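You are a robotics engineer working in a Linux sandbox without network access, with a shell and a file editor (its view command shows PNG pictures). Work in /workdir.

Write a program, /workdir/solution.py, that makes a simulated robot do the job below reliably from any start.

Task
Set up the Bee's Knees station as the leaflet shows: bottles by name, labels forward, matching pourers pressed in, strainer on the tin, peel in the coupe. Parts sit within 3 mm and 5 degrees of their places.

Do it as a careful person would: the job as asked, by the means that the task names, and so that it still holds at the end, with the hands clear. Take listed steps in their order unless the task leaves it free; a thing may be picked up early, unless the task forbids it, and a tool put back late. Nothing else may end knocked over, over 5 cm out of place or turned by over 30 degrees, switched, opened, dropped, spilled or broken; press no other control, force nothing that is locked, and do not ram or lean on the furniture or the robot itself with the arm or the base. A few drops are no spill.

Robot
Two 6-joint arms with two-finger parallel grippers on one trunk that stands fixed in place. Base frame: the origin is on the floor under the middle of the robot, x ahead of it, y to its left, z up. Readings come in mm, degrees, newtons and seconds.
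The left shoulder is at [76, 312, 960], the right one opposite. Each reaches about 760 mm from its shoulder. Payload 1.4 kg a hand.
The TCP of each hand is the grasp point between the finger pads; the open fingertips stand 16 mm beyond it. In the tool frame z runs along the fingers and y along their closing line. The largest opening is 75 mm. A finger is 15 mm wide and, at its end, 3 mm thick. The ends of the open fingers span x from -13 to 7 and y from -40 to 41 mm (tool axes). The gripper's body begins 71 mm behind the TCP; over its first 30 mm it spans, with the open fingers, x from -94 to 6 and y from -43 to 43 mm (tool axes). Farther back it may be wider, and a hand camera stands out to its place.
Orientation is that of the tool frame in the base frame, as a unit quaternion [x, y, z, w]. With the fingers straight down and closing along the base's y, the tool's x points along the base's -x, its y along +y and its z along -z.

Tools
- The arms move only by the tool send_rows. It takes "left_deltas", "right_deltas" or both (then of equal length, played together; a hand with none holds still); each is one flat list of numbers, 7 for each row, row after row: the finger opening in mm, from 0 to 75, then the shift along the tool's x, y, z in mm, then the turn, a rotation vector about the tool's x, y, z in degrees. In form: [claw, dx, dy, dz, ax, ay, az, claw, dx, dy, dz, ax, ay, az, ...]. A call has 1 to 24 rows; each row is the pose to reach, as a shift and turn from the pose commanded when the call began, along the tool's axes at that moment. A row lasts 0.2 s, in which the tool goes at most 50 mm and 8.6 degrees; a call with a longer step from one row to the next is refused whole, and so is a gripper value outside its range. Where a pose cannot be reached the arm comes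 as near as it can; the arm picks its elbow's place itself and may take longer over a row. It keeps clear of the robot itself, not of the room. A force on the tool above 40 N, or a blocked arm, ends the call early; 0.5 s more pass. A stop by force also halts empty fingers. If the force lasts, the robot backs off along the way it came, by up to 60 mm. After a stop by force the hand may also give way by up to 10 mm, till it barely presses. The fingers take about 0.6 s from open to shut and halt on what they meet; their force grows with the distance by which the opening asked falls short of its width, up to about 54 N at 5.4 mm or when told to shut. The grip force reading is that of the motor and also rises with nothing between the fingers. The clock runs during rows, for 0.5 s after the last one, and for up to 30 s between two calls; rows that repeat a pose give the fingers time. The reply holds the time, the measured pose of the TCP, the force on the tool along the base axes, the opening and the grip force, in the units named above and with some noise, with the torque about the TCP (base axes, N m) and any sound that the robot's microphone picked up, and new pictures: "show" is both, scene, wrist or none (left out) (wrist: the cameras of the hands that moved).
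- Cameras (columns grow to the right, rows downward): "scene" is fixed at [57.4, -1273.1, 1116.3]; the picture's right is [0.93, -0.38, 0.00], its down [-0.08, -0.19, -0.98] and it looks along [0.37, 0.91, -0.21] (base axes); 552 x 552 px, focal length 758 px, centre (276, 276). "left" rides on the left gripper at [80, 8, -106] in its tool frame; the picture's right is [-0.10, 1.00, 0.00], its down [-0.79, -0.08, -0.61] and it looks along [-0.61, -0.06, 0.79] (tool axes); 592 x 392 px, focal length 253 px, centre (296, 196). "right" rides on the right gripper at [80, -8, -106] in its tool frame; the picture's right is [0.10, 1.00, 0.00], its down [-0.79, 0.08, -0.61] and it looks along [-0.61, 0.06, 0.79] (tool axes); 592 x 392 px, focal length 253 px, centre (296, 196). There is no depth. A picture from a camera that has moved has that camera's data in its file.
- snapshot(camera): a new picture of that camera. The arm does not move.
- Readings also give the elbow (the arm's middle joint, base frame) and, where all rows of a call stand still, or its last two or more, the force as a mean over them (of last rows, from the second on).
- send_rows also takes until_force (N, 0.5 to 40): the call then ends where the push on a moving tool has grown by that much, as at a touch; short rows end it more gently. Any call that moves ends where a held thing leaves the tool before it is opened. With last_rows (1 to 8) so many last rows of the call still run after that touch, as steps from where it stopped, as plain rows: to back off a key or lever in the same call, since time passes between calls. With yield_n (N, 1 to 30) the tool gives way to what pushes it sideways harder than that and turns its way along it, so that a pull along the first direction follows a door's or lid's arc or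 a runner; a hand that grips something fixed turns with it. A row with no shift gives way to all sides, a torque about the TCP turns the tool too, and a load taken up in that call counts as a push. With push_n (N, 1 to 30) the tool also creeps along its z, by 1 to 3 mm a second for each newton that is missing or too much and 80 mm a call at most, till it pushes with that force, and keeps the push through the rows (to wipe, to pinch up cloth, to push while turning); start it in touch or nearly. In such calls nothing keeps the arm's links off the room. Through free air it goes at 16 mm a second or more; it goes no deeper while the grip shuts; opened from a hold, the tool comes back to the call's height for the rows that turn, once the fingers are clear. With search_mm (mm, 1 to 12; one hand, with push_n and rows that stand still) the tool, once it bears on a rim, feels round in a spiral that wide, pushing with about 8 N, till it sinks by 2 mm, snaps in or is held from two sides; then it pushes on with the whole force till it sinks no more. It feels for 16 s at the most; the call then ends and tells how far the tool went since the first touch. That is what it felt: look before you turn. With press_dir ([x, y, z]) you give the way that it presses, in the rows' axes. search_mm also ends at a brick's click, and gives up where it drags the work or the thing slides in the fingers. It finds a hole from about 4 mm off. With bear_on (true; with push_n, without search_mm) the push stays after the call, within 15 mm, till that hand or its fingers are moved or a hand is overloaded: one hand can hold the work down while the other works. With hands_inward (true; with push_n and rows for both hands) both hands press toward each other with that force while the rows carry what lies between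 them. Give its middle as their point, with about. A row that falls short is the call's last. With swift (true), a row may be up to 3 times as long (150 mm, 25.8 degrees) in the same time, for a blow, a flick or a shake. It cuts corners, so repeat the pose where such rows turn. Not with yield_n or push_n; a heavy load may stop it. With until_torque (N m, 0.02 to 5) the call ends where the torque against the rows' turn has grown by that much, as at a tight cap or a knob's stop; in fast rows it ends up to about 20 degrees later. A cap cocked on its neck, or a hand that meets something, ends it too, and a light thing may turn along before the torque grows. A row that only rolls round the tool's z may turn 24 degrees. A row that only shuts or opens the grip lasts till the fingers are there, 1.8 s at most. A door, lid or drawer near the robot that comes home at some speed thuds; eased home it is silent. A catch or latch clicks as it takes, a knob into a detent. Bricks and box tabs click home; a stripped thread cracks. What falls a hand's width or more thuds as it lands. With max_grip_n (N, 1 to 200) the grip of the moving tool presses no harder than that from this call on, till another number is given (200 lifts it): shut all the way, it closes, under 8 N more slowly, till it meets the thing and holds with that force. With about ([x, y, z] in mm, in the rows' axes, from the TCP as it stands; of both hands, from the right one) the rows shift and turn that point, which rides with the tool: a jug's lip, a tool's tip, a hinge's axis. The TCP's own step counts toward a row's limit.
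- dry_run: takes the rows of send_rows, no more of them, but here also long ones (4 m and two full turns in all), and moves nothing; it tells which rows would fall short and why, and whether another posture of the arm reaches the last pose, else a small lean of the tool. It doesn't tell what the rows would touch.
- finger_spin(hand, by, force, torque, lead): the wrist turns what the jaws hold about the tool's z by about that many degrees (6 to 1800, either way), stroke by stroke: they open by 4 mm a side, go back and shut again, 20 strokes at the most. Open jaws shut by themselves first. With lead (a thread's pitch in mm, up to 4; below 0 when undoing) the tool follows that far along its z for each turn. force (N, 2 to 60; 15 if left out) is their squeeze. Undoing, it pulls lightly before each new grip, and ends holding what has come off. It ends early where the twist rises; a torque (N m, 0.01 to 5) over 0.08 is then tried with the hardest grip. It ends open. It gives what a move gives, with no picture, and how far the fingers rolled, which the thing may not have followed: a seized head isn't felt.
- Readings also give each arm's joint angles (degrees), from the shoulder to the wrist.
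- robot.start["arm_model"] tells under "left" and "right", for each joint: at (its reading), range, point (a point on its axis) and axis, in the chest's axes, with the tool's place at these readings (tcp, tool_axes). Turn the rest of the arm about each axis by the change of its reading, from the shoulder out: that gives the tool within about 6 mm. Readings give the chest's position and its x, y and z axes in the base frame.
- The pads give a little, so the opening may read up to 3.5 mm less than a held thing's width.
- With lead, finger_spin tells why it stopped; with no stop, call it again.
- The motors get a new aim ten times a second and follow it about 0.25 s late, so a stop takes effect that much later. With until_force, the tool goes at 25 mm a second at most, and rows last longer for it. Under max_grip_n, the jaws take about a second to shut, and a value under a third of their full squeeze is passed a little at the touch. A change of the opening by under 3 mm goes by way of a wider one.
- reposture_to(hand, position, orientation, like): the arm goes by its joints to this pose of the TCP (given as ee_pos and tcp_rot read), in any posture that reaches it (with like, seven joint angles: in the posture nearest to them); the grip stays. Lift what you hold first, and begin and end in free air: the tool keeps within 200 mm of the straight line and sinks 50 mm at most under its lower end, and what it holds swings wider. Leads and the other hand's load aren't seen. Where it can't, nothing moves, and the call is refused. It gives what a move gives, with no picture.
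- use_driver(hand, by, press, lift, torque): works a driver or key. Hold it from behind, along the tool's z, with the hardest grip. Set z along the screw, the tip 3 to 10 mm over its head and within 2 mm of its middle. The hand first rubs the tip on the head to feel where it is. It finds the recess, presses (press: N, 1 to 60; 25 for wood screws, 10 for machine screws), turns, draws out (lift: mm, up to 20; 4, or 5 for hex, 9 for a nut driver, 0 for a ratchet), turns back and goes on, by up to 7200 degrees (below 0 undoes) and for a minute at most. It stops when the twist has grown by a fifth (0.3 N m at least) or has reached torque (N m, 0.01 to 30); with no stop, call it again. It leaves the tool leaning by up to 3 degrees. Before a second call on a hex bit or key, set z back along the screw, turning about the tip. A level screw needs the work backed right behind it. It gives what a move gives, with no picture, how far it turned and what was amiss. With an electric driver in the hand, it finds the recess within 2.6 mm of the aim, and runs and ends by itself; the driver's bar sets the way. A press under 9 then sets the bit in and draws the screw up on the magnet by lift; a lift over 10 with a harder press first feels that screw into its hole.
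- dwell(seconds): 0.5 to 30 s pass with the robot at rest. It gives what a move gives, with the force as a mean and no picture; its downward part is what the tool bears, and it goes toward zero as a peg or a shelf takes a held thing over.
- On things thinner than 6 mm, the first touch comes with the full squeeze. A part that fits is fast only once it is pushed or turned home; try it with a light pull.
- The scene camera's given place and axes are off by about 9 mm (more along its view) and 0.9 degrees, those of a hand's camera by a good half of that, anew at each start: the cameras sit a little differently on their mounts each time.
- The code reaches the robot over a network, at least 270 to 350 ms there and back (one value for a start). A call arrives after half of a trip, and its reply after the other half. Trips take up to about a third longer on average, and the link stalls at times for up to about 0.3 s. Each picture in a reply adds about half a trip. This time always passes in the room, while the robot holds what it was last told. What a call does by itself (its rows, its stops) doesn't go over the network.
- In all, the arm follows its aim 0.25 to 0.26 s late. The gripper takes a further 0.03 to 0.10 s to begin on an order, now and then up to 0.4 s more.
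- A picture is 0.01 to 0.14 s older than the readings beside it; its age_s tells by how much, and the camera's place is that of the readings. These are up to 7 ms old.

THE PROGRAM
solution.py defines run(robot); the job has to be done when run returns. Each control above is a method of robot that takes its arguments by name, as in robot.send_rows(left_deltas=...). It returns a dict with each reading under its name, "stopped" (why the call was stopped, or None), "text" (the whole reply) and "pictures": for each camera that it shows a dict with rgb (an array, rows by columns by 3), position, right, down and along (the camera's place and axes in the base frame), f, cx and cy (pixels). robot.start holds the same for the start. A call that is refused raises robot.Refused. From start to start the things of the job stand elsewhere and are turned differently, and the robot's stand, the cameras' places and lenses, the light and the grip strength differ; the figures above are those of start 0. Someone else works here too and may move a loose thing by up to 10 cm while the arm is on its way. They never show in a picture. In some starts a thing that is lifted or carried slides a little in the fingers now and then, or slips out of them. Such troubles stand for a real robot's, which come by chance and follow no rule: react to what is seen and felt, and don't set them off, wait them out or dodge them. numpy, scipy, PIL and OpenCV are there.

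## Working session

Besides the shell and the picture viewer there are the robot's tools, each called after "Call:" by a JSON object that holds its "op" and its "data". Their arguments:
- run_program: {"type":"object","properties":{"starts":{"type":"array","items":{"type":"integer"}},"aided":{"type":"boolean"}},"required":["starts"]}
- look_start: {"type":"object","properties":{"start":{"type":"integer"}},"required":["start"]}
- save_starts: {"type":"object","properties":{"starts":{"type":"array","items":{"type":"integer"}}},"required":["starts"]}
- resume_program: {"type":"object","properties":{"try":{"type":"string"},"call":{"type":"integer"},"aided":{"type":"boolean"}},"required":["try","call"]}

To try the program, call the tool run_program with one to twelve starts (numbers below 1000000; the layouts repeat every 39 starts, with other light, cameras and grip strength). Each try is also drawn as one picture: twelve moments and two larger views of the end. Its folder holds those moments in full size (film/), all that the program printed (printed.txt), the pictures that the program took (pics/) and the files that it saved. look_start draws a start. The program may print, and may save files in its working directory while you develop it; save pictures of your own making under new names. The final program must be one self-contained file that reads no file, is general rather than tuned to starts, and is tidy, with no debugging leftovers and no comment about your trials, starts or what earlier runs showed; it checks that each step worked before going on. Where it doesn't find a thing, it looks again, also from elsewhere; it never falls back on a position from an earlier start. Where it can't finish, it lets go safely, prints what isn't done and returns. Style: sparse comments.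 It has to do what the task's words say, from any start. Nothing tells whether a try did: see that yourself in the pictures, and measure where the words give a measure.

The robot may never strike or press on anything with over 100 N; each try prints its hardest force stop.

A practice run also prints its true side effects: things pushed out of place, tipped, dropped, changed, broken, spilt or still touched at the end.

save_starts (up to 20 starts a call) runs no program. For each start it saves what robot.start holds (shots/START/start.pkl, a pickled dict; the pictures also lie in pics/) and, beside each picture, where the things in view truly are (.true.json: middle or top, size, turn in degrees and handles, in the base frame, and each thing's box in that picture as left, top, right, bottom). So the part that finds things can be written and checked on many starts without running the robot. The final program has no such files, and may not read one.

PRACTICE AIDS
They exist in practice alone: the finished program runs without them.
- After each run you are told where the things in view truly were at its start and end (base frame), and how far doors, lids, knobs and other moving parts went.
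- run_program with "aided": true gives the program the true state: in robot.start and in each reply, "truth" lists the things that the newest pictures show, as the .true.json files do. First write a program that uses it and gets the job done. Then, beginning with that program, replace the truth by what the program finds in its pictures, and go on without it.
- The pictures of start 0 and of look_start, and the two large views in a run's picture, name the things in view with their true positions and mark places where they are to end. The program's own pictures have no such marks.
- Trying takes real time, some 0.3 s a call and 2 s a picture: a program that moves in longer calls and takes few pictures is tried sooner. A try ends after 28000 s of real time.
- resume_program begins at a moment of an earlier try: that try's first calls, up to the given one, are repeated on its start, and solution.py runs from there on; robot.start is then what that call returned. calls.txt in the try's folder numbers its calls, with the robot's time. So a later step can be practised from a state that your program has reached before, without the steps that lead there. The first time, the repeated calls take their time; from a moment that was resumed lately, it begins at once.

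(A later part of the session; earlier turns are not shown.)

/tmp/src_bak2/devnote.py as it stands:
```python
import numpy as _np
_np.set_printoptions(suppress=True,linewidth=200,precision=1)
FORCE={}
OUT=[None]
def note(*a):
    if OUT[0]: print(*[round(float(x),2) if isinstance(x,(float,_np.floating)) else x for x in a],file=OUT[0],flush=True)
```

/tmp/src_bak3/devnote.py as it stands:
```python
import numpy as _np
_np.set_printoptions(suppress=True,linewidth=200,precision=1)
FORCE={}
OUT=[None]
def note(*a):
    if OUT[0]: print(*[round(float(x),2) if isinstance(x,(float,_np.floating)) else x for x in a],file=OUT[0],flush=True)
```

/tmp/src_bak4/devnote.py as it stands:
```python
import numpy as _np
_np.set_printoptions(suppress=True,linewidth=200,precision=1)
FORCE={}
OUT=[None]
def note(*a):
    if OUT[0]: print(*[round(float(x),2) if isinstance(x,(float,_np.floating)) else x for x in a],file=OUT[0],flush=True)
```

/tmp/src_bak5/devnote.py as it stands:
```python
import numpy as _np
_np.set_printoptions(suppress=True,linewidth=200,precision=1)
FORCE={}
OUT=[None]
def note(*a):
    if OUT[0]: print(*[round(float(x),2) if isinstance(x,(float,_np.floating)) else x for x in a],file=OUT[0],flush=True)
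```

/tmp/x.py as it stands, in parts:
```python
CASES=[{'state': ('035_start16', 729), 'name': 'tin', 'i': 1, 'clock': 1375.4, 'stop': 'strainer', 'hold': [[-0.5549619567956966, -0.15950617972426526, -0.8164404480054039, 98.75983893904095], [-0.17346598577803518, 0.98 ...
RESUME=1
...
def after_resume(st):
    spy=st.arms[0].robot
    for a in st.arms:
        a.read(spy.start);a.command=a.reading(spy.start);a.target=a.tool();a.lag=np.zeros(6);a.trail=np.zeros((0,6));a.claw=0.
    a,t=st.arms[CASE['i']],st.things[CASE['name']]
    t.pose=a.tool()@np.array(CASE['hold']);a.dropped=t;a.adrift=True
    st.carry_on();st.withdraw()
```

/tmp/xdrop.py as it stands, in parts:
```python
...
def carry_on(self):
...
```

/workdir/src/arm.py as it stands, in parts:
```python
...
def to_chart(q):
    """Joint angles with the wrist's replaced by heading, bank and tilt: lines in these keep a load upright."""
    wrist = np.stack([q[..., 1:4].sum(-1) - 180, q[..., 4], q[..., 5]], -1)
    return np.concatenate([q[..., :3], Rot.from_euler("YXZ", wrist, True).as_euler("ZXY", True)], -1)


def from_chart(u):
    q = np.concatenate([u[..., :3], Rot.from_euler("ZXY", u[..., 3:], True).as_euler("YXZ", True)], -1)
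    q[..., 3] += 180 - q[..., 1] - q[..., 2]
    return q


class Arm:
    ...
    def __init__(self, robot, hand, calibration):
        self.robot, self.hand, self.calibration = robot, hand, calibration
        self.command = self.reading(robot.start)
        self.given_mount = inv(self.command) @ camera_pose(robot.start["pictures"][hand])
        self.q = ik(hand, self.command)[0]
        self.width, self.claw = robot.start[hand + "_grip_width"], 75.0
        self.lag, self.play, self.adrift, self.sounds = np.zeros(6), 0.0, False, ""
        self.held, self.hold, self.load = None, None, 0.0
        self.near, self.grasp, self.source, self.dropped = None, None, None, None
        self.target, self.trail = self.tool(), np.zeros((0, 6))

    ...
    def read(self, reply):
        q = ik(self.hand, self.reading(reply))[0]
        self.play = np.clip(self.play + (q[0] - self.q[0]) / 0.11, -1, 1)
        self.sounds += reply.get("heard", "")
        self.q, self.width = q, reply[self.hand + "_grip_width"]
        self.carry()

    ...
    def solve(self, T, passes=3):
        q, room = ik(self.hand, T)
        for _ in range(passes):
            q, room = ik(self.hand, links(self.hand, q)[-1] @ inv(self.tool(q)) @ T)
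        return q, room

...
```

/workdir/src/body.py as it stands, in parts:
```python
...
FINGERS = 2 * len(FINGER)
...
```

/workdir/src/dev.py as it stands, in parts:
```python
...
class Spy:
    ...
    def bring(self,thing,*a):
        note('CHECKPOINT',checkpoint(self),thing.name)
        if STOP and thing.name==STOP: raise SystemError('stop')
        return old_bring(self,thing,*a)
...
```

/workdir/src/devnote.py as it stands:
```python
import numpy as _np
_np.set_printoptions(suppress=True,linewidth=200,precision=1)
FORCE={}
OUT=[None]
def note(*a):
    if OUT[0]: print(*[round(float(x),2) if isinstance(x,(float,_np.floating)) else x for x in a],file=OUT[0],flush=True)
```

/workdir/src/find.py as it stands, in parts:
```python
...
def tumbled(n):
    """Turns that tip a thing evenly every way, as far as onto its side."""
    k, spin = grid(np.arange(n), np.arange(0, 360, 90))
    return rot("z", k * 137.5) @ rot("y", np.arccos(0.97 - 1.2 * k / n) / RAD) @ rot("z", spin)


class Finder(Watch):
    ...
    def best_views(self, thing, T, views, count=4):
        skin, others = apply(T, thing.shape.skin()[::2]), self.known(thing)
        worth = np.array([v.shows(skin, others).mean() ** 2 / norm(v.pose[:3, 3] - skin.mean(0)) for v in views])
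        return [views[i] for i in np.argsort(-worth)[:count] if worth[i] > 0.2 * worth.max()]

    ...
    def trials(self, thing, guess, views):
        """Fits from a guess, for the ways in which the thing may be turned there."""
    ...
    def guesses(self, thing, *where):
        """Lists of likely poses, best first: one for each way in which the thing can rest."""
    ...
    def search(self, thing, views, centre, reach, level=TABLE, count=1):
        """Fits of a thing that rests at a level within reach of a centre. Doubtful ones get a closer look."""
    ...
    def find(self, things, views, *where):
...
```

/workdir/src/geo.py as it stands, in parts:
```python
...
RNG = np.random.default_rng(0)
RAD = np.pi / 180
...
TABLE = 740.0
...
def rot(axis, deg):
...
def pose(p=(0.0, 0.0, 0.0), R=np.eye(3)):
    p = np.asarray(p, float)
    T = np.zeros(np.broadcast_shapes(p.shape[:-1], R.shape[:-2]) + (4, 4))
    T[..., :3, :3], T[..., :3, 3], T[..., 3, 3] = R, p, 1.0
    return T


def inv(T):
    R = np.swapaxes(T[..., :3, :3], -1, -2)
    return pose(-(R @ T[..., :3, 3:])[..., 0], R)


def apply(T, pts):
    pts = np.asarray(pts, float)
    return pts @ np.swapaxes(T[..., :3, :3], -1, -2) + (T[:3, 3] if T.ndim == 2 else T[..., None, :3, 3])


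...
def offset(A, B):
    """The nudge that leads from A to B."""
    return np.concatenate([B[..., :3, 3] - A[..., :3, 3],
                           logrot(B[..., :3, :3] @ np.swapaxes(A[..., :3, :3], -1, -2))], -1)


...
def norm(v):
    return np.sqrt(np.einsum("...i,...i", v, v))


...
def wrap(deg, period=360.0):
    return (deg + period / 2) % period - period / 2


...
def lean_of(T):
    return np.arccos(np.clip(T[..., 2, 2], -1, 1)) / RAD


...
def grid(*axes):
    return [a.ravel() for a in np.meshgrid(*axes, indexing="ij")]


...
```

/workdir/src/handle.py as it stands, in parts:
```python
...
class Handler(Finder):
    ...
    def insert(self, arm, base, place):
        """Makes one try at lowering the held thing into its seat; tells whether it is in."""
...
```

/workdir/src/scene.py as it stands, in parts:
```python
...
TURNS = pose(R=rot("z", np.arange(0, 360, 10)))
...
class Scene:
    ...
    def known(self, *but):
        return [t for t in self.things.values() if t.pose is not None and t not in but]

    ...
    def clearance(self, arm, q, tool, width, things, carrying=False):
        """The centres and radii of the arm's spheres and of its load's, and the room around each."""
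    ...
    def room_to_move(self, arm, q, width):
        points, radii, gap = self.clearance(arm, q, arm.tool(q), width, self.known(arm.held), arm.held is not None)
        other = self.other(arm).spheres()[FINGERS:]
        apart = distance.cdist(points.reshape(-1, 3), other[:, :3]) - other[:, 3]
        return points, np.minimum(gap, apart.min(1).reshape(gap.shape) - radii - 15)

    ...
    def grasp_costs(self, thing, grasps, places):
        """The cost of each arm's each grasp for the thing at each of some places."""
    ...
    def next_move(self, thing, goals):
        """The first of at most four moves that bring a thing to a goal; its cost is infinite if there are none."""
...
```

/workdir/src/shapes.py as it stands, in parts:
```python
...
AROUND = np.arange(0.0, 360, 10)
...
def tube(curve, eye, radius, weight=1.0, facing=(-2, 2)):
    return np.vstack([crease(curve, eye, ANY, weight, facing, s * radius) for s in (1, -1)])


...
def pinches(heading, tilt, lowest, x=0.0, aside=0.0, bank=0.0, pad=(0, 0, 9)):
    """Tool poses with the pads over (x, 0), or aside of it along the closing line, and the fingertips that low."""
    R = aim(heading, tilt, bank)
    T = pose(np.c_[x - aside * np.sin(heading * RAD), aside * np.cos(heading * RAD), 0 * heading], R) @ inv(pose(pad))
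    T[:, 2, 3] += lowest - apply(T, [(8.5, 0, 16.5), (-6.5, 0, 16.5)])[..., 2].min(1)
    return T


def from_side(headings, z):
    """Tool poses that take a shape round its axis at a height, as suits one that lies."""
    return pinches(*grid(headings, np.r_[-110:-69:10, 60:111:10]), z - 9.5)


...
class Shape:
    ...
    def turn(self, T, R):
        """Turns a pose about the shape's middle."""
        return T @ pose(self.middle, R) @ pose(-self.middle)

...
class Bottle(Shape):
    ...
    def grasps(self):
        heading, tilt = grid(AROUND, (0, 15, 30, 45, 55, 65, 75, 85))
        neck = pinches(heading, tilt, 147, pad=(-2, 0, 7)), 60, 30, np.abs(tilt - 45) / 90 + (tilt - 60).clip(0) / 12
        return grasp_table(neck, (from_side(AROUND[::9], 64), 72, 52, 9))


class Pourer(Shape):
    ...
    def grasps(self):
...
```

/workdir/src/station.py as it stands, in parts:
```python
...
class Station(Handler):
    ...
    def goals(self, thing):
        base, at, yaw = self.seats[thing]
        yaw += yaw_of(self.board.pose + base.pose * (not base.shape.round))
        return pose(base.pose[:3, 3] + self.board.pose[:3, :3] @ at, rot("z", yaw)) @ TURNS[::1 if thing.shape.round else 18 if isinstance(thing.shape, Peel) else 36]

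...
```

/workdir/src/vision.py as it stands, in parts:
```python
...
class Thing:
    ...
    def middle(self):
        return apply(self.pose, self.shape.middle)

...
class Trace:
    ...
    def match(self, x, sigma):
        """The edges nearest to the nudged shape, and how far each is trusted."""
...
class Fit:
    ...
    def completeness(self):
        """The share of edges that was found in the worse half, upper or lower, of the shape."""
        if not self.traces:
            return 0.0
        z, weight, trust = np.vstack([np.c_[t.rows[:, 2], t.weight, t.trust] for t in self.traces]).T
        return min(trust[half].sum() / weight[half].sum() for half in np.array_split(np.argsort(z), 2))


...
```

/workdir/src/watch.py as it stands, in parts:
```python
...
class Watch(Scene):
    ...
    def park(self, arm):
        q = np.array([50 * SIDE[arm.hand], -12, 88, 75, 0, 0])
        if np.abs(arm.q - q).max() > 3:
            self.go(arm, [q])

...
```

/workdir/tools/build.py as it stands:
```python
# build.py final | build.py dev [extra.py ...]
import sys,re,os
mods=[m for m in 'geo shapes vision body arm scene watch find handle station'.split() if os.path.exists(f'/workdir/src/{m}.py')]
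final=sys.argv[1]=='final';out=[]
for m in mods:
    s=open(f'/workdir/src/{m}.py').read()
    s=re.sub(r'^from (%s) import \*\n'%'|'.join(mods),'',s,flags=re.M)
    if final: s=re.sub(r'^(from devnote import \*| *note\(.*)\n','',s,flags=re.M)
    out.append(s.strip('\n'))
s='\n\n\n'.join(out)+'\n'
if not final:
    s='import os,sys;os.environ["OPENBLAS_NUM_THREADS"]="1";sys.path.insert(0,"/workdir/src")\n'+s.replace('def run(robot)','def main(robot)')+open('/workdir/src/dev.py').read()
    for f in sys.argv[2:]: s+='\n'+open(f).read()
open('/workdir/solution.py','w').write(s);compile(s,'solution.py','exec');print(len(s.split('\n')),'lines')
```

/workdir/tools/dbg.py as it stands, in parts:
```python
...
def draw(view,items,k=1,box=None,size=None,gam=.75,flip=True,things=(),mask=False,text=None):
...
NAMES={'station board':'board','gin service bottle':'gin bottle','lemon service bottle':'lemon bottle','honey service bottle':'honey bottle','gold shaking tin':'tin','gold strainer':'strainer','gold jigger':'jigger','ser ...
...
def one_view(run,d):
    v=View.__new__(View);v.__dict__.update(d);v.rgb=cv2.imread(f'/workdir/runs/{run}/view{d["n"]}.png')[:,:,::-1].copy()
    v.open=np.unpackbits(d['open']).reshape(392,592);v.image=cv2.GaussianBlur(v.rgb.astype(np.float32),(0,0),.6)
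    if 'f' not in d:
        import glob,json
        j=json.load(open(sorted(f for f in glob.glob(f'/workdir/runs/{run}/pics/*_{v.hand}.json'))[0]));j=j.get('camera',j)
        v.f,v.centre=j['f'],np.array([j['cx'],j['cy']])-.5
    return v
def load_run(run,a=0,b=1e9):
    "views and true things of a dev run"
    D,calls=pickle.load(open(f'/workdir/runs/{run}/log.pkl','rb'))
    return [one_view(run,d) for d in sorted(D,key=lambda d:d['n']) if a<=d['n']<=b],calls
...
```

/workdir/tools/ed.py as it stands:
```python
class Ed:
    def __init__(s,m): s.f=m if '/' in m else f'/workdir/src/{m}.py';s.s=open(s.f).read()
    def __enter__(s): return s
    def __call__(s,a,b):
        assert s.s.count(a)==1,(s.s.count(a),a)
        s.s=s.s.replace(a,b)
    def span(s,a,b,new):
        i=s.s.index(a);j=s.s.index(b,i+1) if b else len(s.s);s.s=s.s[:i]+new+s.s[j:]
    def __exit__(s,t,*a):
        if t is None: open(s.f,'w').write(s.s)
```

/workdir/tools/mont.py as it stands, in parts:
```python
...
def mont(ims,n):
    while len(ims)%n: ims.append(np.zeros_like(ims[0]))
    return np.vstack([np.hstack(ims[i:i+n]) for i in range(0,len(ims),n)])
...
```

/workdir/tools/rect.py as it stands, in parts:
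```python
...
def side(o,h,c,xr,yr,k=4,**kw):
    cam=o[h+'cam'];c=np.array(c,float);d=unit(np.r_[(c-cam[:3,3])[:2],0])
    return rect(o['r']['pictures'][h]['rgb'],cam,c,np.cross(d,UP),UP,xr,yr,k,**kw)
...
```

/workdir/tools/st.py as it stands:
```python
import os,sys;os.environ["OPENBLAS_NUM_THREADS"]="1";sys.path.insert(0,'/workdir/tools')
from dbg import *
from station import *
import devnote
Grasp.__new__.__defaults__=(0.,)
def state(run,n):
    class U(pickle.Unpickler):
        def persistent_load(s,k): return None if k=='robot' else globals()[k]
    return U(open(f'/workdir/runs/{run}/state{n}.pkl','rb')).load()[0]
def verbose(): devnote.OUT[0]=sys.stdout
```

```bash
cd /workdir; cat > /tmp/t3.py <<'EOF'
import sys,re,glob;sys.path.insert(0,'/workdir/tools')
from st import *
cases=[]
for run in sorted(glob.glob('/workdir/runs/03[678]_*')):
    run=run.split('/')[-1];L=open(f'/workdir/runs/{run}/notes.txt').read().split('\n');D=None
    for i,l in enumerate(L):
        if 'CHECKPOINT' in l: cp=int(l.split()[1])
        m=re.search('REFIND the (.*) is not where',l)
        if m:
            ns=[int(x.split()[0]) for x in L[i:i+60] if re.match(r'\d+  look',x)][:6]
            if not ns: continue
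            D=D or pickle.load(open(f'/workdir/runs/{run}/log.pkl','rb'))[0]
            d=[d for d in D if d['n'] in ns]
            t=[t for k,t in d[-1]['truth'].items() if NAMES.get(k)==m[1]][0]
            if t.get('tilt',0)>20 and t['centre'][2]>700: cases.append((run,cp,m[1],d,t))
pickle.dump(cases,open('/tmp/lying.pkl','wb'))
for c in cases: print(c[:3],[d['n'] for d in c[3]],c[4]['centre'],c[4]['tilt'])
EOF
python /tmp/t3.py; cat > /tmp/t4.py <<'EOF'
import sys,re,glob;sys.path.insert(0,'/workdir/tools')
from st import *
for run,cp,name,d,tr in pickle.load(open('/tmp/lying.pkl','rb')):
    s=state(run,cp);t=s.things[name]
    if not t.shape.topples: continue
    V=[one_view(run,x) for x in d]
    for k,T in d[0]['est'].items(): s.things[k].pose=T
    c=t.middle();t.pose=None
    G=list(s.guesses(t,V,c[:2]-190,np.int32([152,152]),TABLE))[1]
    e=[norm((apply(T,t.shape.middle)-tr['centre'])[:2]) for T in G]
    out=[]
    for r in [r for r in range(len(G)) if e[r]<45][:3]:
        f=max(s.trials(t,G[r],s.best_views(t,G[r],V)),key=lambda f:f.evidence)
        out.append(f'#{r} {e[r]:.0f}->{norm((apply(f.pose,t.shape.middle)-tr["centre"])[:2]):.0f} q{f.quality:.2f} c{f.completeness():.2f}')
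    print(run,name,tr['tilt'],f'd{norm((c-tr["centre"])[:2]):.0f}',*out,sep=' | ')
EOF
python /tmp/t4.py
```

```text
('036_start16', 729, 'tin') [743, 746, 749, 752, 756, 762] [662.0, -354.0, 773.0] 85
('037_start19', 1261, 'jigger') [1280, 1283, 1286, 1289, 1292, 1296] [411.0, 259.0, 762.0] 88
('038_start1', 108, 'tin') [155, 160, 163, 166, 169, 172] [656.0, -506.0, 773.0] 85
('038_start1', 572, 'coupe') [622, 625, 628, 632, 635, 638] [392.0, 247.0, 780.0] 84
('038_start14', 124, 'tin') [175, 180, 183, 186, 189, 193] [668.0, -571.0, 773.0] 85
('038_start14', 1028, 'coupe') [1079, 1082, 1085, 1089, 1092, 1096] [338.0, 186.0, 780.0] 84
('038_start17', 103, 'tin') [184, 187, 190, 193, 198, 201] [745.0, -388.0, 773.0] 85
('038_start22', 106, 'tin') [155, 158, 162, 165, 168, 171] [443.0, -268.0, 796.0] 85
('038_start26', 226, 'lemon bottle') [280, 283, 286, 289, 292, 295] [549.0, -42.0, 819.0] 42
('038_start26', 1016, 'orange pourer') [1074, 1077, 1080, 1083, 1086, 1089] [674.0, -344.0, 754.0] 90
('038_start26', 1016, 'tin') [1168, 1171, 1174, 1177, 1181, 1184] [525.0, -248.0, 776.0] 81
('038_start29', 136, 'tin') [179, 185, 188, 191, 197, 200] [553.0, -611.0, 773.0] 85
('038_start29', 508, 'jigger') [560, 563, 567, 571, 575, 578] [326.0, 336.0, 762.0] 88
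('038_start29', 817, 'peel') [867, 870, 873, 876, 880, 883] [334.0, -171.0, 748.0] 36
('038_start3', 407, 'honey bottle') [466, 469, 472, 476, 479, 482] [470.0, 177.0, 766.0] 90
('038_start5', 100, 'tin') [153, 156, 160, 163, 168, 172] [536.0, -225.0, 798.0] 64
('038_start8', 678, 'yellow pourer') [737, 740, 743, 746, 749, 752] [248.0, -327.0, 756.0] 90
('038_start8', 946, 'orange pourer') [1001, 1004, 1008, 1012, 1015, 1018] [432.0, -232.0, 791.0] 36
036_start16 | tin | 85 | d34 | #0 10->12 q0.58 c0.47 | #1 36->20 q0.33 c0.21 | #3 30->30 q0.17 c0.13
037_start19 | jigger | 88 | d52 | #0 4->4 q0.57 c0.57
038_start1 | tin | 85 | d126 | #0 13->14 q0.52 c0.50 | #1 22->14 q0.53 c0.50 | #9 22->22 q0.17 c0.08
038_start1 | coupe | 84 | d83 | #0 10->10 q0.28 c0.26 | #1 44->39 q0.10 c0.05 | #3 40->35 q0.07 c0.04
038_start14 | tin | 85 | d189 | #1 7->3 q0.41 c0.33 | #11 30->18 q0.45 c0.39
038_start14 | coupe | 84 | d120 | #0 14->14 q0.26 c0.23 | #1 37->35 q0.09 c0.07
038_start17 | tin | 85 | d100 | #0 11->3 q0.52 c0.43 | #17 39->34 q0.07 c0.04
038_start22 | tin | 85 | d100 | #1 34->27 q0.29 c0.26 | #4 26->24 q0.25 c0.24 | #6 40->47 q0.16 c0.10
038_start26 | lemon bottle | 42 | d54
038_start26 | tin | 81 | d45 | #0 13->7 q0.18 c0.17 | #1 8->4 q0.34 c0.23 | #2 41->41 q0.16 c0.08
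038_start29 | tin | 85 | d216
038_start29 | jigger | 88 | d63 | #0 10->11 q0.44 c0.40
038_start3 | honey bottle | 90 | d110 | #5 40->44 q0.09 c0.07
038_start5 | tin | 64 | d45 | #1 17->12 q0.13 c0.07 | #4 4->3 q0.17 c0.12 | #5 35->39 q0.13 c0.10
```

```bash
cd /workdir; awk '/LETGO coupe/{n++} n==1' runs/038_start14/notes.txt | grep "search" | awk '$(NF-4)>0.2' | cut -c1-100 | head -12; awk '/LETGO honey/{n++} n==1' runs/038_start3/notes.txt | grep "search\|plan\|faces" | awk '!/search/ || $(NF-4)>0.2' | cut -c1-100 | head -12
cat > /tmp/t5.py <<'EOF'
import sys,re,glob;sys.path.insert(0,'/workdir/tools')
from st import *
ims=[]
for run,cp,name,d,tr in pickle.load(open('/tmp/lying.pkl','rb')):
    if (run,name) not in (('038_start14','coupe'),('038_start3','honey bottle')): continue
    s=state(run,cp);t=s.things[name]
    V=[one_view(run,x) for x in d]
    for k,T in d[0]['est'].items(): s.things[k].pose=T
    c=t.middle();t.pose=None
    G=list(s.guesses(t,V,c[:2]-190,np.int32([152,152]),TABLE))[1]
    g=G[0] if name=='coupe' else state(run,941).things[name].pose
    W=s.best_views(t,g,V);f=max(s.trials(t,g,W),key=lambda f:f.evidence);print(f.quality,f.completeness())
    ims+=[draw(v,[(t.shape,f.pose)],box='auto',size=300) for v in W]
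cv2.imwrite('/workdir/v/a.png',mont(ims,4))
EOF
python /tmp/t5.py
```

```text
  search coupe [365.3 245.7 774.4] -104.07 83.93 q 0.22 0.2 75.59 446.0 4
  search coupe [365.7 245.7 774.3] -104.23 83.85 q 0.26 0.24 94.64 453.5 4
  search coupe [364.8 246.  774.1] -103.1 83.93 q 0.24 0.19 82.96 442.0 4
  search coupe [365.  246.  774.8] -103.82 84.06 q 0.29 0.28 98.58 427.5 4
  search coupe [365.1 246.1 775. ] -103.93 84.17 q 0.27 0.27 92.54 445.5 4
  search coupe [365.5 245.9 774.8] -104.14 83.98 q 0.26 0.24 89.17 457.0 4
  search coupe [365.5 245.9 774.8] -103.97 84.05 q 0.25 0.22 84.92 457.0 4
  search coupe [365.5 245.9 774.7] -104.08 83.99 q 0.26 0.24 86.14 457.0 4
  search honey bottle [447.3 259.2 773.1] -33.68 89.8 q 0.34 0.26 52.67 263.6 4
  faces [ 0.  0. -3. -3.]
  faces [ 0.  0. -3. -3.]
  faces [ 0.  0. -3. -3.]
  faces [ 0.  0. -3. -3.]
 plan honey bottle cost inf inf inf
 plan honey bottle cost inf inf inf
 plan honey bottle cost inf inf inf
 plan honey bottle cost inf inf inf
 plan honey bottle cost inf inf inf
  faces [ 0.  0. -3. -3.]
  faces [ 0.  0. -3. -3.]
0.25878956613790444 0.22887599400989658
0.2979393098160438 0.21483060005876026
```

View /workdir/v/a.png

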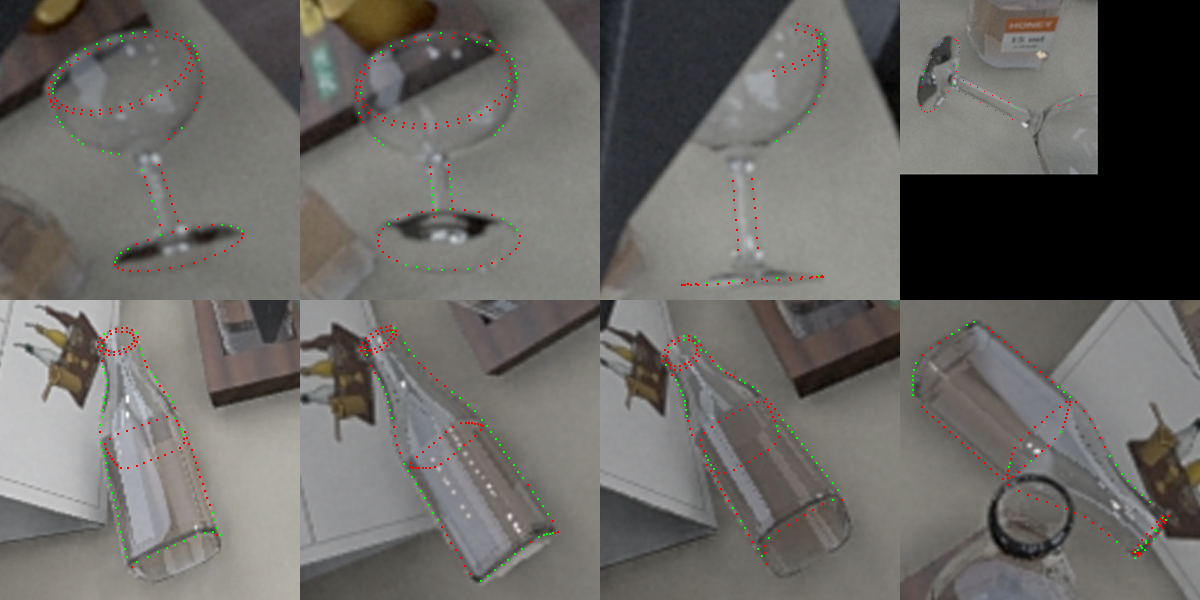

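```bash
cd /workdir; cat > /tmp/e4.py <<'EOF'
import sys;sys.path.insert(0,'/workdir/tools')
from ed import Ed
with Ed('shapes') as e:
    e("tube(self.outline, eye, self.RIM[2]),\n","tube(self.outline, eye, self.RIM[2], 1.0 if eye[2] > self.RIM[1] else 0.25),\n")
with Ed('scene') as e:
    e('''        start = self.grasp_costs(thing, grasps, thing.pose[None]).reshape(2, -1) + (twist - 6).clip(0)
''','''        start = self.grasp_costs(thing, grasps, thing.pose[None]).reshape(2, -1) + (twist - 6).clip(0)
        if lean_of(thing.pose) > 45:
            # From above, no finger gets inside the wall of a vessel that lies on its side.
            start[:, grasps.width < 5] = np.inf
''')
with Ed('watch') as e:
    e('''                choices = [q for q in choices if np.abs(q - choices[0]).max() > 25] or choices
''','''                choices = [q for q in choices if np.abs(q - choices[0]).max() > 25] or choices
            if attempt > 1:
                self.hazards = {thing: (*area, top - 25) for thing, (*area, top) in self.hazards.items()}
''')
EOF
python /tmp/e4.py; python /tmp/t4.py | grep coupe; cat > /tmp/t2.py <<'EOF'
import sys;sys.path.insert(0,'/workdir/tools')
from st import *
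verbose()
s=state('038_start1',724);a=s.arms[1];a.travel=lambda n:print('way',len(n))
s.park(a)
s.hazards={};t=s.things['coupe'];m=s.next_move(t,s.goals(t));print(m.arm.hand,m.grasp.pose[:3,3],m.place[:3,3],lean_of(m.place))
s=state('038_start17',348);t=s.things['tin'];print(t.pose,s.hazards,s.things['leaflet'].pose[:3,3])
g=t.shape.grasps();T=t.pose@g.pose;a=s.arms[1]
q,room=a.solve(T,1);ok=(room>3)&(g.width>5)&(T[:,2,2]<.1);print(ok.sum())
c=s.clearance(a,q[ok],T[ok],g.opening[ok],s.known(t))[2]
for i,j in enumerate(np.flatnonzero(ok)):
    if c[i].min()>-14: print(T[j,:3,2],g.width[j],room[j].round(),c[i,:FINGERS].min().round(),c[i,FINGERS:].min().round())
EOF
python /tmp/t2.py | tail -30;  awk '/LETGO peel/{n++} n==1' runs/038_start29/notes.txt | grep "search" | cut -c1-100 | head -8
```

```text
038_start1 | coupe | 84 | d83 | #0 10->10 q0.30 c0.24 | #1 44->39 q0.09 c0.05 | #3 40->39 q0.07 c0.02
038_start14 | coupe | 84 | d120 | #0 14->14 q0.27 c0.26 | #1 37->35 q0.09 c0.08
  barred the right arm has no free way [-50. -12.  88.  75.   0.   0.]
  barred the right arm has no free way [-50. -12.  88.  75.   0.   0.]
  barred the right arm has no free way [-50. -12.  88.  75.   0.   0.]
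  barred the right arm has no free way [-50. -12.  88.  75.   0.   0.]
  barred the right arm has no free way [-50. -12.  88.  75.   0.   0.]
  search peel [ 353.4 -168.8  743.9] 1.15 3.31 q 0.2 0.15 44.91 232.5 4
  search peel [ 356.6 -169.1  739.5] 6.53 3.42 q 0.19 0.16 49.63 262.0 4
  search peel [ 340.4 -169.8  740.8] -1.18 3.5 q 0.25 0.18 54.76 269.0 4
  search peel [ 340.4 -169.9  741.2] -1.88 3.55 q 0.29 0.21 62.38 267.5 4
  search peel [375.5 -34.8 765.7] 101.59 2.1 q 0.16 0.08 19.14 170.0 3
  search peel [315.7  -2.3 765.4] 81.35 0.49 q 0.24 0.16 3.71 19.5 2
  search peel [311.9  -1.8 761.1] 139.51 0.61 q 0.22 0.03 10.81 72.0 2
  search peel [ 430.9 -321.4  758.8] 117.22 0.27 q 0.08 0.02 17.81 308.0 4Traceback (most recent call last):
  File "/tmp/t2.py", line 5, in <module>
    s.park(a)
    ~~~~~~^^^
  File "/workdir/src/watch.py", line 30, in park
    self.go(arm, [q])
    ~~~~~~~^^^^^^^^^^
  File "/workdir/src/watch.py", line 25, in go
    raise Trouble(f"the {arm.hand} arm has no free way")
geo.Trouble: the right arm has no free way
```

```bash
cd /workdir; cat > /tmp/e5.py <<'EOF'
import sys;sys.path.insert(0,'/workdir/tools')
from ed import Ed
with Ed('find') as e:
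    e.span('def tumbled(n):','class Finder','')
    e.span('        spot, shifts = pose(shape.spot)','            traces = ([Trace','''        shifts = RNG.normal(size=(150, 6)) * (2, 2, 3, 0, 0, 0)
        for turns, sigmas, count in ((TURNS[:shape.period // 10:3], (1.5, 1.5, 15), 2), (shape.tumbled(), (12, 12, 12), 6)):
            poses = guess @ turns
''')
with Ed('shapes') as e:
    e('''    def spout(self, z):''','''    def tumbled(self, n=70):
        """Turns that tip it evenly every way, as far as onto its side."""
        k, spin = grid(np.arange(n), AROUND[::9])
        R = rot("z", k * 137.5) @ rot("y", np.arccos(0.97 - 1.2 * k / n) / RAD) @ rot("z", spin)
        return pose(self.spot, R) @ inv(pose(self.spot))

    def spout(self, z):''')
    e('''    def settle(self, T):
        roll = np''','''    def tumbled(self):
        yaw, roll = grid(AROUND[:18:2], AROUND[::3])
        return self.turn(np.eye(4), rot("z", yaw) @ rot("x", roll))

    def settle(self, T):
        roll = np''')
EOF
python /tmp/e5.py; cat > /tmp/t6.py <<'EOF'
import sys,re,glob;sys.path.insert(0,'/workdir/tools')
from st import *
verbose()
for run,cp,name,d,tr in pickle.load(open('/tmp/lying.pkl','rb')):
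    if name!='peel': continue
    s=state(run,cp);t=s.things[name]
    V=load_run(run,d[0]['n'],d[-1]['n']+12)[0]
    for k,T in d[0]['est'].items(): s.things[k].pose=T
    s.close_views=lambda *a:[];s.nearest_arm=lambda p:None
    c=t.middle();t.pose=None;s.find([t],V,c,(190,190),TABLE);print(t.pose is not None and t.middle(),tr['centre'])
EOF
python /tmp/t6.py | head -5;  cat > /tmp/t2.py <<'EOF'
import sys;sys.path.insert(0,'/workdir/tools')
from st import *
verbose()
s=state('038_start1',724);a=s.arms[1];s.hazards={}
for u0,u1 in ((to_chart(a.q),a.trail[1]),(a.trail[1],a.trail[0])):
    q=from_chart(np.linspace(u0,u1,6));g=s.room_to_move(a,q,a.claw)[1]
    print(np.c_[q,g.min(1),g.argmin(1)].round())
t=s.things['coupe'];m=s.next_move(t,s.goals(t));print(m.arm.hand,m.grasp.pose[:3,3],m.place[:3,3],lean_of(m.place))
s=state('038_start17',348);t=s.things['tin'];print(t.pose,s.hazards,s.things['leaflet'].pose[:3,3])
g=t.shape.grasps();T=t.pose@g.pose;a=s.arms[1]
q,room=a.solve(T,1);ok=(room>3)&(g.width>5)&(T[:,2,2]<.1);print(ok.sum())
c=s.clearance(a,q[ok],T[ok],g.opening[ok],s.known(t))[2]
for i,j in enumerate(np.flatnonzero(ok)):
    if c[i].min()>-14: print(T[j,:3,2],g.width[j],room[j].round(),c[i,:FINGERS].min().round(),c[i,FINGERS:].min().round())
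EOF
python /tmp/t2.py | tail -40
```

```text
  search peel [ 352.   -176.55  750.48] 2.66 116.26 q 0.24 0.17 73.84 293.5 4
  search peel [ 352.04 -176.6   750.41] 2.57 115.6 q 0.24 0.17 73.69 294.0 4
  search peel [ 339.91 -169.82  740.54] 2.73 2.11 q 0.23 0.16 55.64 280.5 4
  search peel [371.61  18.9  767.37] 163.9 174.53 q 0.18 0.18 15.25 120.5 3
  search peel [ 504.66 -181.46  764.78] 38.89 0.68 q 0.12 0.02 18.95 232.0 4
[[  68.   45.  120.  -67.  -39. -104.   21.   68.]
 [  64.   40.  123.   77.  -74.  108.  -17.   72.]
 [  60.   34.  126.  100.  -12.   78.    6.   59.]
 [  56.   28.  128.   95.   50.   59.  -13.   67.]
 [  53.   22.  131.  -34.   61.  -83.   34.   50.]
 [  49.   17.  134.  -45.    1. -112.   40.    0.]]
[[  49.   17.  134.  -45.    1. -112.   40.    0.]
 [  29.   11.  125.  -14.   15. -107.   40.    0.]
 [   9.    5.  116.   22.   22.  -88.   40.    0.]
 [ -10.   -0.  106.   54.   17.  -60.   40.    0.]
 [ -30.   -6.   97.   72.    5.  -31.   40.    0.]
 [ -50.  -12.   88.   75.    0.   -0.   40.    0.]]
 plan coupe cost 9.55 4.07 5.48
left [-7.95 -2.89 42.25] [450.16 321.12 785.  ] 90.0
[[   0.08   -0.17    0.98  686.5 ]
 [   0.01    0.99    0.17 -400.26]
 [  -1.     -0.      0.08  768.39]
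 [   0.      0.      0.      1.  ]] {} [730.06 -26.43 740.85]
3Traceback (most recent call last):
  File "/tmp/t6.py", line 10, in <module>
    c=t.middle();t.pose=None;s.find([t],V,c,(190,190),TABLE);print(t.pose is not None and t.middle(),tr['centre'])
                             ~~~~~~^^^^^^^^^^^^^^^^^^^^^^^^^
  File "/workdir/src/find.py", line 198, in find
    thing.pose = next((fit.pose for fit in self.search(thing, views, *where)), None)
                                           ~~~~~~~~~~~^^^^^^^^^^^^^^^^^^^^^^
  File "/workdir/src/find.py", line 135, in search
    note("  search", thing.name, fit.pose[:3, 3], yaw_of(fit.pose), lean_of(fit.pose), "q", fit.quality, fit.completeness(), fit.evidence, fit.seen, len(fit.traces))
    ~~~~^^^^^^^^^^^^^^^^^^^^^^^^^^^^^^^^^^^^^^^^^^^^^^^^^^^^^^^^^^^^^^^^^^^^^^^^^^^^^^^^^^^^^^^^^^^^^^^^^^^^^^^^^^^^^^^^^^^^^^^^^^^^^^^^^^^^^^^^^^^^^^^^^^^^^^^^^^^^^
  File "/workdir/src/devnote.py", line 6, in note
    if OUT[0]: print(*[round(float(x),2) if isinstance(x,(float,_np.floating)) else x for x in a],file=OUT[0],flush=True)
               ~~~~~^^^^^^^^^^^^^^^^^^^^^^^^^^^^^^^^^^^^^^^^^^^^^^^^^^^^^^^^^^^^^^^^^^^^^^^^^^^^^^^^^^^^^^^^^^^^^^^^^^^^^
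BrokenPipeError: [Errno 32] Broken pipe
Exception ignored on flushing sys.stdout:
BrokenPipeError: [Errno 32] Broken pipe
```

```bash
cd /workdir; cat > /tmp/e6.py <<'EOF'
import sys;sys.path.insert(0,'/workdir/tools')
from ed import Ed
with Ed('arm') as e:
    e('''    return np.concatenate([q[..., :3], Rot.from_euler("YXZ", wrist, True).as_euler("ZXY", True)], -1)
''','''    u = np.concatenate([q[..., :3], Rot.from_euler("YXZ", wrist, True).as_euler("ZXY", True)], -1)
    u[..., 3] = q[..., 5] + wrap(u[..., 3] - q[..., 5])
    return u
''')
EOF
python /tmp/e6.py; cat > /tmp/t2.py <<'EOF'
import sys;sys.path.insert(0,'/workdir/tools')
from st import *
verbose()
s=state('038_start1',724);a=s.arms[1];a.travel=lambda n:print('way',len(n))
s.park(a)
run='038_start29';s=state(run,817);t=s.things['peel'];V=load_run(run,867,895)[0]
g=pose([340,-170,740.5]);W=s.best_views(t,g,V);print([v.n for v in W])
F=sorted(s.trials(t,g,W),key=lambda f:-f.evidence);print([(round(f.evidence),round(f.quality,2),apply(f.pose,t.shape.middle).round()) for f in F])
cv2.imwrite('/workdir/v/a.png',mont([draw(v,[(t.shape,F[0].pose)],box='auto',size=300) for v in W],4))
print([T[:3,3] for T in next(s.guesses(t,V,np.array([130.,-350]),np.int32([152,152]),TABLE))[:5]])
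EOF
python /tmp/t2.py
```

```text
  route right 24 3
way 3
[887, 894, 873, 870]
[(70, np.float64(0.27), array([ 344., -170.,  748.])), (67, np.float64(0.27), array([ 342., -170.,  749.])), (65, np.float64(0.27), array([ 341., -170.,  749.])), (55, np.float64(0.25), array([ 340., -170.,  749.])), (54, np.float64(0.25), array([ 340., -170.,  749.])), (53, np.float64(0.22), array([ 339., -170.,  749.])), (49, np.float64(0.21), array([ 338., -170.,  748.])), (16, np.float64(0.08), array([ 343., -168.,  744.]))]
[array([ 357.5, -172.5,  744. ]), array([370. ,  17.5, 754. ]), array([367.5,   2.5, 764. ]), array([ 507.5, -187.5,  759. ]), array([ 427.5, -322.5,  759. ])]
```

View /workdir/v/a.png

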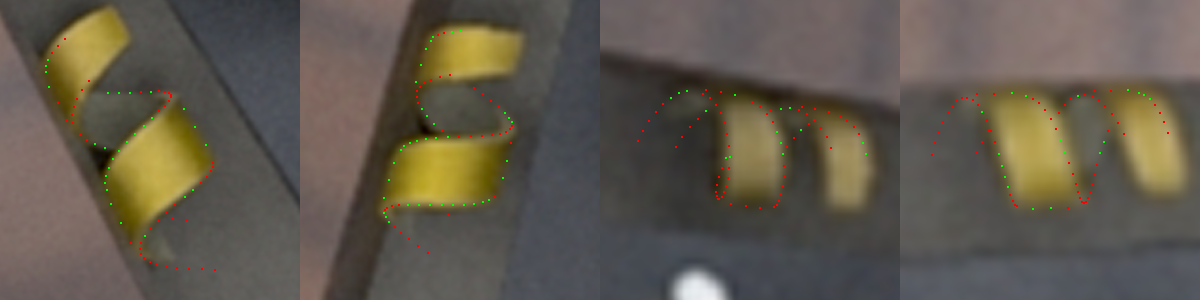

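```bash
cd /workdir; cat > /tmp/e7.py <<'EOF'
import sys;sys.path.insert(0,'/workdir/tools')
from ed import Ed
with Ed('shapes') as e:
    e('''        yaw, roll = grid(AROUND[:18:2], AROUND[::3])
        return self.turn(np.eye(4), rot("z", yaw) @ rot("x", roll))
''','''        yaw, roll, shift = grid(AROUND[:18:2], AROUND[::4], np.arange(-8, 9, 4))
        return self.turn(pose(R=rot("z", yaw)) @ pose(np.outer(shift, (1, 0, 0))), rot("x", roll))
''')
EOF
python /tmp/e7.py; python /tmp/t6.py 2>&1| tail -3; python /tmp/t5.py; sed -n '/    def trials/,/    def close_views/p' src/find.py
```

```text
  search peel [ 347.2  -167.12  755.48] -0.44 160.13 q 0.34 0.29 92.08 314.0 4
[ 347.24 -169.84  747.96] [334.0, -171.0, 748.0]
0.2872519022466083 0.2587930440762965
0.2979393098160438 0.21483060005876026
    def trials(self, thing, guess, views):
        """Fits from a guess, for the ways in which the thing may be turned there."""
        shape, others = thing.shape, self.known(thing)
        if lean_of(guess) > 45:
            middle = apply(guess, shape.middle)
            for T in pose(middle) @ TURNS[::18] @ pose(-middle) @ guess:
                L = lever(T[:3, 3] - middle)
                yield best_fit(shape, T, L @ spread(6, 6, 0.7, 0.3, 0.3, 6) @ L.T, views, others)
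            return
        if shape.outline:
            turn = 0 if shape.round else 12 if isinstance(shape, Bottle) else 4
            for yaw in (0, 30, 60) if isinstance(shape, Bottle) else (0,):
                yield Fit(shape, guess @ pose(R=rot("z", yaw)), spread(3, 3, 0.7, 0.3, 0.3, turn), views, others)
            return
        shifts = RNG.normal(size=(150, 6)) * (2, 2, 3, 0, 0, 0)
        for turns, sigmas, count in ((TURNS[:shape.period // 10:3], (1.5, 1.5, 15), 2), (shape.tumbled(), (12, 12, 12), 6)):
            poses = guess @ turns
            traces = ([Trace(view, shape, T, np.zeros((6, 6)), (), 14) for view in views[:3]] for T in poses)
            scores = [np.max(sum(t.agreement(shifts, 1.5) for t in group if len(t.weight))) for group in traces]
            for T in poses[np.argsort(scores)[::-1][:count]]:
                L = lever(T[:3, 3] - apply(T, shape.spot))
                cov = L @ spread(2.5, 2.5, 4, *sigmas) @ L.T
                fit = Fit(shape, Fit(shape, T, cov, views, others).pose, cov, views, others)
                yield fit
                if fit.quality > 0.42 and fit.completeness() > 0.2:
                    return

    def close_views(self, arm, thing, T):
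```

```bash
cd /workdir; cat > /tmp/e8.py <<'EOF'
import sys;sys.path.insert(0,'/workdir/tools')
from ed import Ed
with Ed('find') as e:
    e('''                if fit.quality > self.SURE and fit''','''                sure = self.SURE * (0.8 if again and lean_of(guess) > 45 else 1.0)
                if fit.quality > sure and fit''')
EOF
python /tmp/e8.py; cat > /tmp/t7.py <<'EOF'
import sys,re,glob;sys.path.insert(0,'/workdir/tools')
from st import *
for run in sorted(glob.glob('/workdir/runs/03[48]_*')):
    run=run.split('/')[-1];cp=min(int(re.findall(r'state(\d+)',f)[0]) for f in glob.glob(f'/workdir/runs/{run}/state*.pkl'))
    s=state(run,cp);t=s.things['peel'];V=load_run(run,0,cp)[0][14:];old=t.pose;t.pose=None
    s.close_views=lambda *a:[];s.nearest_arm=lambda p:None
    f=s.search(t,V,apply(s.things['leaflet'].pose,(0,-170,0)),(320,600))
    m=pose(t.shape.middle)
    print(run,f and (round(float(f[0].quality),2),offset(np.eye(4),inv(old@m)@f[0].pose@m).round().tolist()))
EOF
python /tmp/t7.py
```

```text
034_start29 (0.39, [-0.0, -0.0, 0.0, -1.0, 0.0, -0.0])
034_start32 (0.43, [-0.0, -0.0, -0.0, -0.0, -0.0, 0.0])
034_start33 (0.41, [0.0, 0.0, 0.0, 0.0, -0.0, 0.0])
034_start34 (0.44, [-0.0, 0.0, -0.0, 0.0, -0.0, -0.0])
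034_start35 (0.44, [-0.0, 0.0, 0.0, -0.0, -0.0, 0.0])
034_start36 (0.37, [-2.0, -0.0, 0.0, -38.0, -0.0, 0.0])
034_start37 (0.48, [-0.0, -0.0, 0.0, 0.0, 0.0, -0.0])
034_start38 (0.46, [-0.0, 0.0, 0.0, -0.0, 0.0, -0.0])
034_start4 (0.45, [-0.0, 0.0, 0.0, 0.0, -0.0, -0.0])
034_start8 (0.47, [0.0, 0.0, 0.0, -0.0, -0.0, -0.0])
038_start1 []
038_start11 (0.39, [-0.0, 0.0, -0.0, -0.0, -0.0, 0.0])
038_start14 (0.44, [-0.0, -0.0, -0.0, 0.0, 0.0, -0.0])
038_start17 (0.42, [0.0, -0.0, -0.0, -0.0, 0.0, -0.0])
038_start22 (0.41, [-0.0, 0.0, -0.0, -1.0, -0.0, -0.0])
038_start26 (0.43, [0.0, 0.0, -0.0, 0.0, -0.0, 0.0])
038_start29 (0.44, [-0.0, 0.0, -0.0, 0.0, 0.0, 0.0])
038_start3 (0.38, [2.0, -0.0, 0.0, 40.0, 1.0, -1.0])
038_start5 (0.39, [-2.0, -0.0, 0.0, -39.0, -1.0, -1.0])
038_start8 (0.43, [-0.0, -0.0, -0.0, 0.0, -0.0, -0.0])
```

```bash
cd /workdir; grep "search peel" runs/038_start1/notes.txt | cut -c1-100; grep "refit peel" runs/034_start36/notes.txt | head -3 | cut -c1-100; python - <<'EOF'
import sys,re,glob;sys.path.insert(0,'/workdir/tools')
from st import *
for run in ('034_start36','034_start37','034_start4'):
    cps=sorted(int(re.findall(r'state(\d+)',f)[0]) for f in glob.glob(f'/workdir/runs/{run}/state*.pkl'))
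    a,b=(state(run,c).things['peel'] for c in (cps[0],cps[-1]));a.shape.settle(a.pose);print(run,a.shape.phase,b.shape.phase)
verbose();run='038_start1';s=state(run,108);t=s.things['peel'];V=load_run(run,0,108)[0][14:];t.pose=None
s.close_views=lambda *a:[];s.nearest_arm=lambda p:None
f=s.search(t,V,apply(s.things['leaflet'].pose,(0,-170,0)),(320,600))
EOF
```

```text
  search peel [ 520.9 -553.4  742.1] 97.26 0.19 q 0.34 0.33 72.12 290.0 4
  refit peel 214.5 0.54 0.51 [-0.8 -0.7  0.6  0.8  0.7 -1.2] far 1.0
  refit peel 214.5 0.54 0.51 [-0.  -0.   0.1  0.   0.  -0. ] far 1.0
  refit peel 68.0 0.57 0.47 [-0.5 -0.6  0.5 -0.1  0.1  0.2] far 0.99
034_start36 3.005714801357464 6.851186884925203
034_start37 3.0834716181696398 1.8027754583261302
034_start4 3.030120345227524 1.363087701062498
  search peel [ 526.62 -554.7   744.82] 96.14 44.97 q 0.31 0.28 74.74 320.0 4
  search peel [ 526.62 -554.71  744.83] 95.99 44.98 q 0.3 0.28 74.6 321.0 4
  search peel [ 523.27 -360.92  753.91] 160.44 81.99 q 0.08 0.06 23.69 290.5 4
  search peel [484.99 -97.04 758.74] 93.75 41.97 q 0.2 0.03 34.37 222.0 4
  search peel [ 480.   -390.08  734.34] 111.85 18.39 q 0.23 0.09 21.43 123.0 4
  search peel [ 373.49 -280.44  768.35] 98.71 7.16 q 0.08 0.0 18.51 272.0 4
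```

```bash
cd /workdir; cat > /tmp/e9.py <<'EOF'
import sys;sys.path.insert(0,'/workdir/tools')
from ed import Ed
with Ed('find') as e:
    e("if fit.quality > 0.42 and fit.completeness() > 0.2:","if fit.quality > (0.42 if isinstance(shape, Pourer) else self.SURE) and fit.completeness() > 0.2:")
EOF
python /tmp/e9.py; python /tmp/t7.py | awk '{printf "%s ", $0} END {print ""}' | sed 's/-0.0/0/g; s/0\.0,/0,/g; s/_start/_/g'; python tools/build.py dev
```

```text
034_29 (0.39, [0, 0, 0, 0, 0, 0]) 034_32 (0.43, [0, 0, 0, 0, 0, 0.0]) 034_33 (0.41, [0, 0, 0, 0, 0, 0]) 034_34 (0.44, [0, 0, 0, 0, 0, 0]) 034_35 (0.45, [0, 0, 0, 0, 0, 0.0]) 034_36 (0.4, [0, 0, 0, 0, 0, 0]) 034_37 (0.48, [0, 0, 0, 0, 0, 0]) 034_38 (0.46, [0, 0, 0, 0, 0, 0.0]) 034_4 (0.45, [0, 0, 0, 0, 0, 0]) 034_8 (0.46, [0, 0, 0, 0, 0, 0.0]) 038_1 (0.35, [0, 0, 0, 0, 0, 0]) 038_11 (0.39, [0, 0, 0, 0, 0, 0.0]) 038_14 (0.44, [0, 0, 0, 0, 0, 0.0]) 038_17 (0.43, [0, 0, 0, 0, 0, 0]) 038_22 (0.41, [0, 0, 0, 0, 0, 0]) 038_26 (0.43, [0, 0, 0, 0, 0, 0]) 038_29 (0.44, [0, 0, 0, 0, 0, 0]) 038_3 (0.37, [0, 0, 0, 0, 0, 0.0]) 038_5 (0.41, [0, 0, 0, 0, 0, 0.0]) 038_8 (0.43, [0, 0, 0, 0, 0, 0]) 
2323 lines
```

```bash
cd /workdir; cat > /tmp/e10.py <<'EOF'
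import sys;sys.path.insert(0,'/workdir/tools')
from ed import Ed
with Ed('shapes') as e:
    e("75, 69, 1.5), (from_side(AROUND, 45), 75, 64, 4))","""75, 69, 1.5),
                           (from_side(AROUND, 45), 75, 64, 4), (pinches(*grid(AROUND, (120, 130, 140)), 20), 75, 60, 5))""")
EOF
python /tmp/e10.py; grep -A2 "LETGO coupe" runs/038_start1/notes.txt | cut -c1-80; grep -A2 "LETGO tin" runs/038_start17/notes.txt | cut -c1-80; cat > /tmp/mk.py <<'EOF'
import sys;sys.path.insert(0,'/workdir/tools')
from dbg import *
cases=[]
for run,n,name,i,stop in (('038_start1',572,'coupe',0,'peel'),('038_start17',103,'tin',1,'strainer')):
    D,calls=pickle.load(open(f'/workdir/runs/{run}/log.pkl','rb'));d=[d for d in D if d['n']>n and d['held'][i]==name][0];h=('left','right')[i]
    k=next(c for c in calls if c[0]>d['n'] and c[2].get(h+'_deltas',[0])[0]>5)[0]+1
    print(run,k,calls[k-1][3][h+'_grip_width'])
    cases.append(dict(state=(run,n),name=name,i=i,clock=calls[k-1][3]['clock'],stop=stop,hold=(inv(d['tools'][i])@d['est'][name]).tolist()));del D
s=open('/tmp/x.py').read().split('\n',1)[1].replace('st.carry_on()','st.bring(t)')
open('/tmp/x2.py','w').write(f'CASES={cases!r}\n'+s)
EOF
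python /tmp/mk.py; python tools/build.py dev /tmp/x2.py
```

```text
LETGO coupe [410.9 325.2 771.1] board [-443.3  -50.3   31.1]
TROUBLE the coupe slipped out of the fingers
  route left 24 3
LETGO tin [ 645.2 -348.5  985.8] board [348.3 174.1 245.8]
  REPLY 168 None {'heard': 'thud, thud'}
TROUBLE the tin slipped out of the fingers
038_start1 608 0.0
038_start17 169 0.0
2339 lines
```

Call:
{"op": "resume_program", "data": {"try": "038_start17", "call": 169, "aided": true}}

```text
start 17: the program ran to its end; ended at 629 s after 148 calls; force stops 0; side effects: bk tin is still touched; picture: runs/039_start17/film.png
truly, at the start (base frame, mm): station board middle [468.0, -1.0, 752.0], turned -89.0 degrees; gin service bottle middle [613.0, 277.0, 825.0], turned 171.0 degrees; lemon service bottle middle [535.0, 406.0, 825.0], turned -105.0 degrees; honey service bottle middle [489.0, 243.0, 825.0], turned 148.0 degrees; gold shaking tin middle [722.0, -362.0, 800.0], turned 92.0 degrees; gold strainer middle [572.0, -360.0, 746.0], turned -155.0 degrees; gold jigger middle [407.0, 202.0, 786.0], turned 158.0 degrees; service coupe middle [414.0, 425.0, 799.0], turned -177.0 degrees; lemon peel curl middle [428.0, -330.0, 752.0], turned -48.0 degrees; green pourer middle [466.0, -214.0, 788.0], turned -94.0 degrees; yellow pourer middle [396.0, -209.0, 788.0], turned -94.0 degrees; orange pourer middle [535.0, -219.0, 788.0], turned -94.0 degrees; pourer holder middle [465.0, -215.0, 752.0], turned -94.0 degrees; peel dish middle [430.0, -328.0, 744.0], turned -68.0 degrees; sugar lump middle [430.0, 643.0, 752.0], turned -75.0 degrees; sugar dish middle [430.0, 660.0, 744.0], turned -90.0 degrees
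truly, at the end (base frame, mm): station board middle [468.0, -1.0, 752.0], turned -89.0 degrees; gin service bottle middle [613.0, 277.0, 825.0], turned 171.0 degrees; lemon service bottle middle [535.0, 406.0, 825.0], turned -105.0 degrees; honey service bottle middle [489.0, 243.0, 825.0], turned 148.0 degrees; gold shaking tin middle [627.0, -345.0, 796.0], turned -13.0 degrees; gold strainer middle [379.0, 273.0, 746.0], turned -140.0 degrees; gold jigger middle [407.0, 202.0, 786.0], turned 158.0 degrees; service coupe middle [414.0, 425.0, 799.0], turned -177.0 degrees; lemon peel curl middle [428.0, -330.0, 752.0], turned -48.0 degrees; green pourer middle [466.0, -214.0, 788.0], turned -94.0 degrees; yellow pourer middle [396.0, -209.0, 788.0], turned -94.0 degrees; orange pourer middle [535.0, -219.0, 788.0], turned -94.0 degrees; pourer holder middle [465.0, -215.0, 752.0], turned -94.0 degrees; peel dish middle [430.0, -328.0, 744.0], turned -68.0 degrees; station leaflet middle [731.0, -26.0, 873.0], turned -90.0 degrees; sugar dish middle [430.0, 660.0, 744.0], turned -90.0 degrees
/src/imgwarp.cpp:1703: error: (-215:Assertion failed) !_map1.empty() in function 'remap'


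real 264 cpu 12 calls 251 pics 32
```

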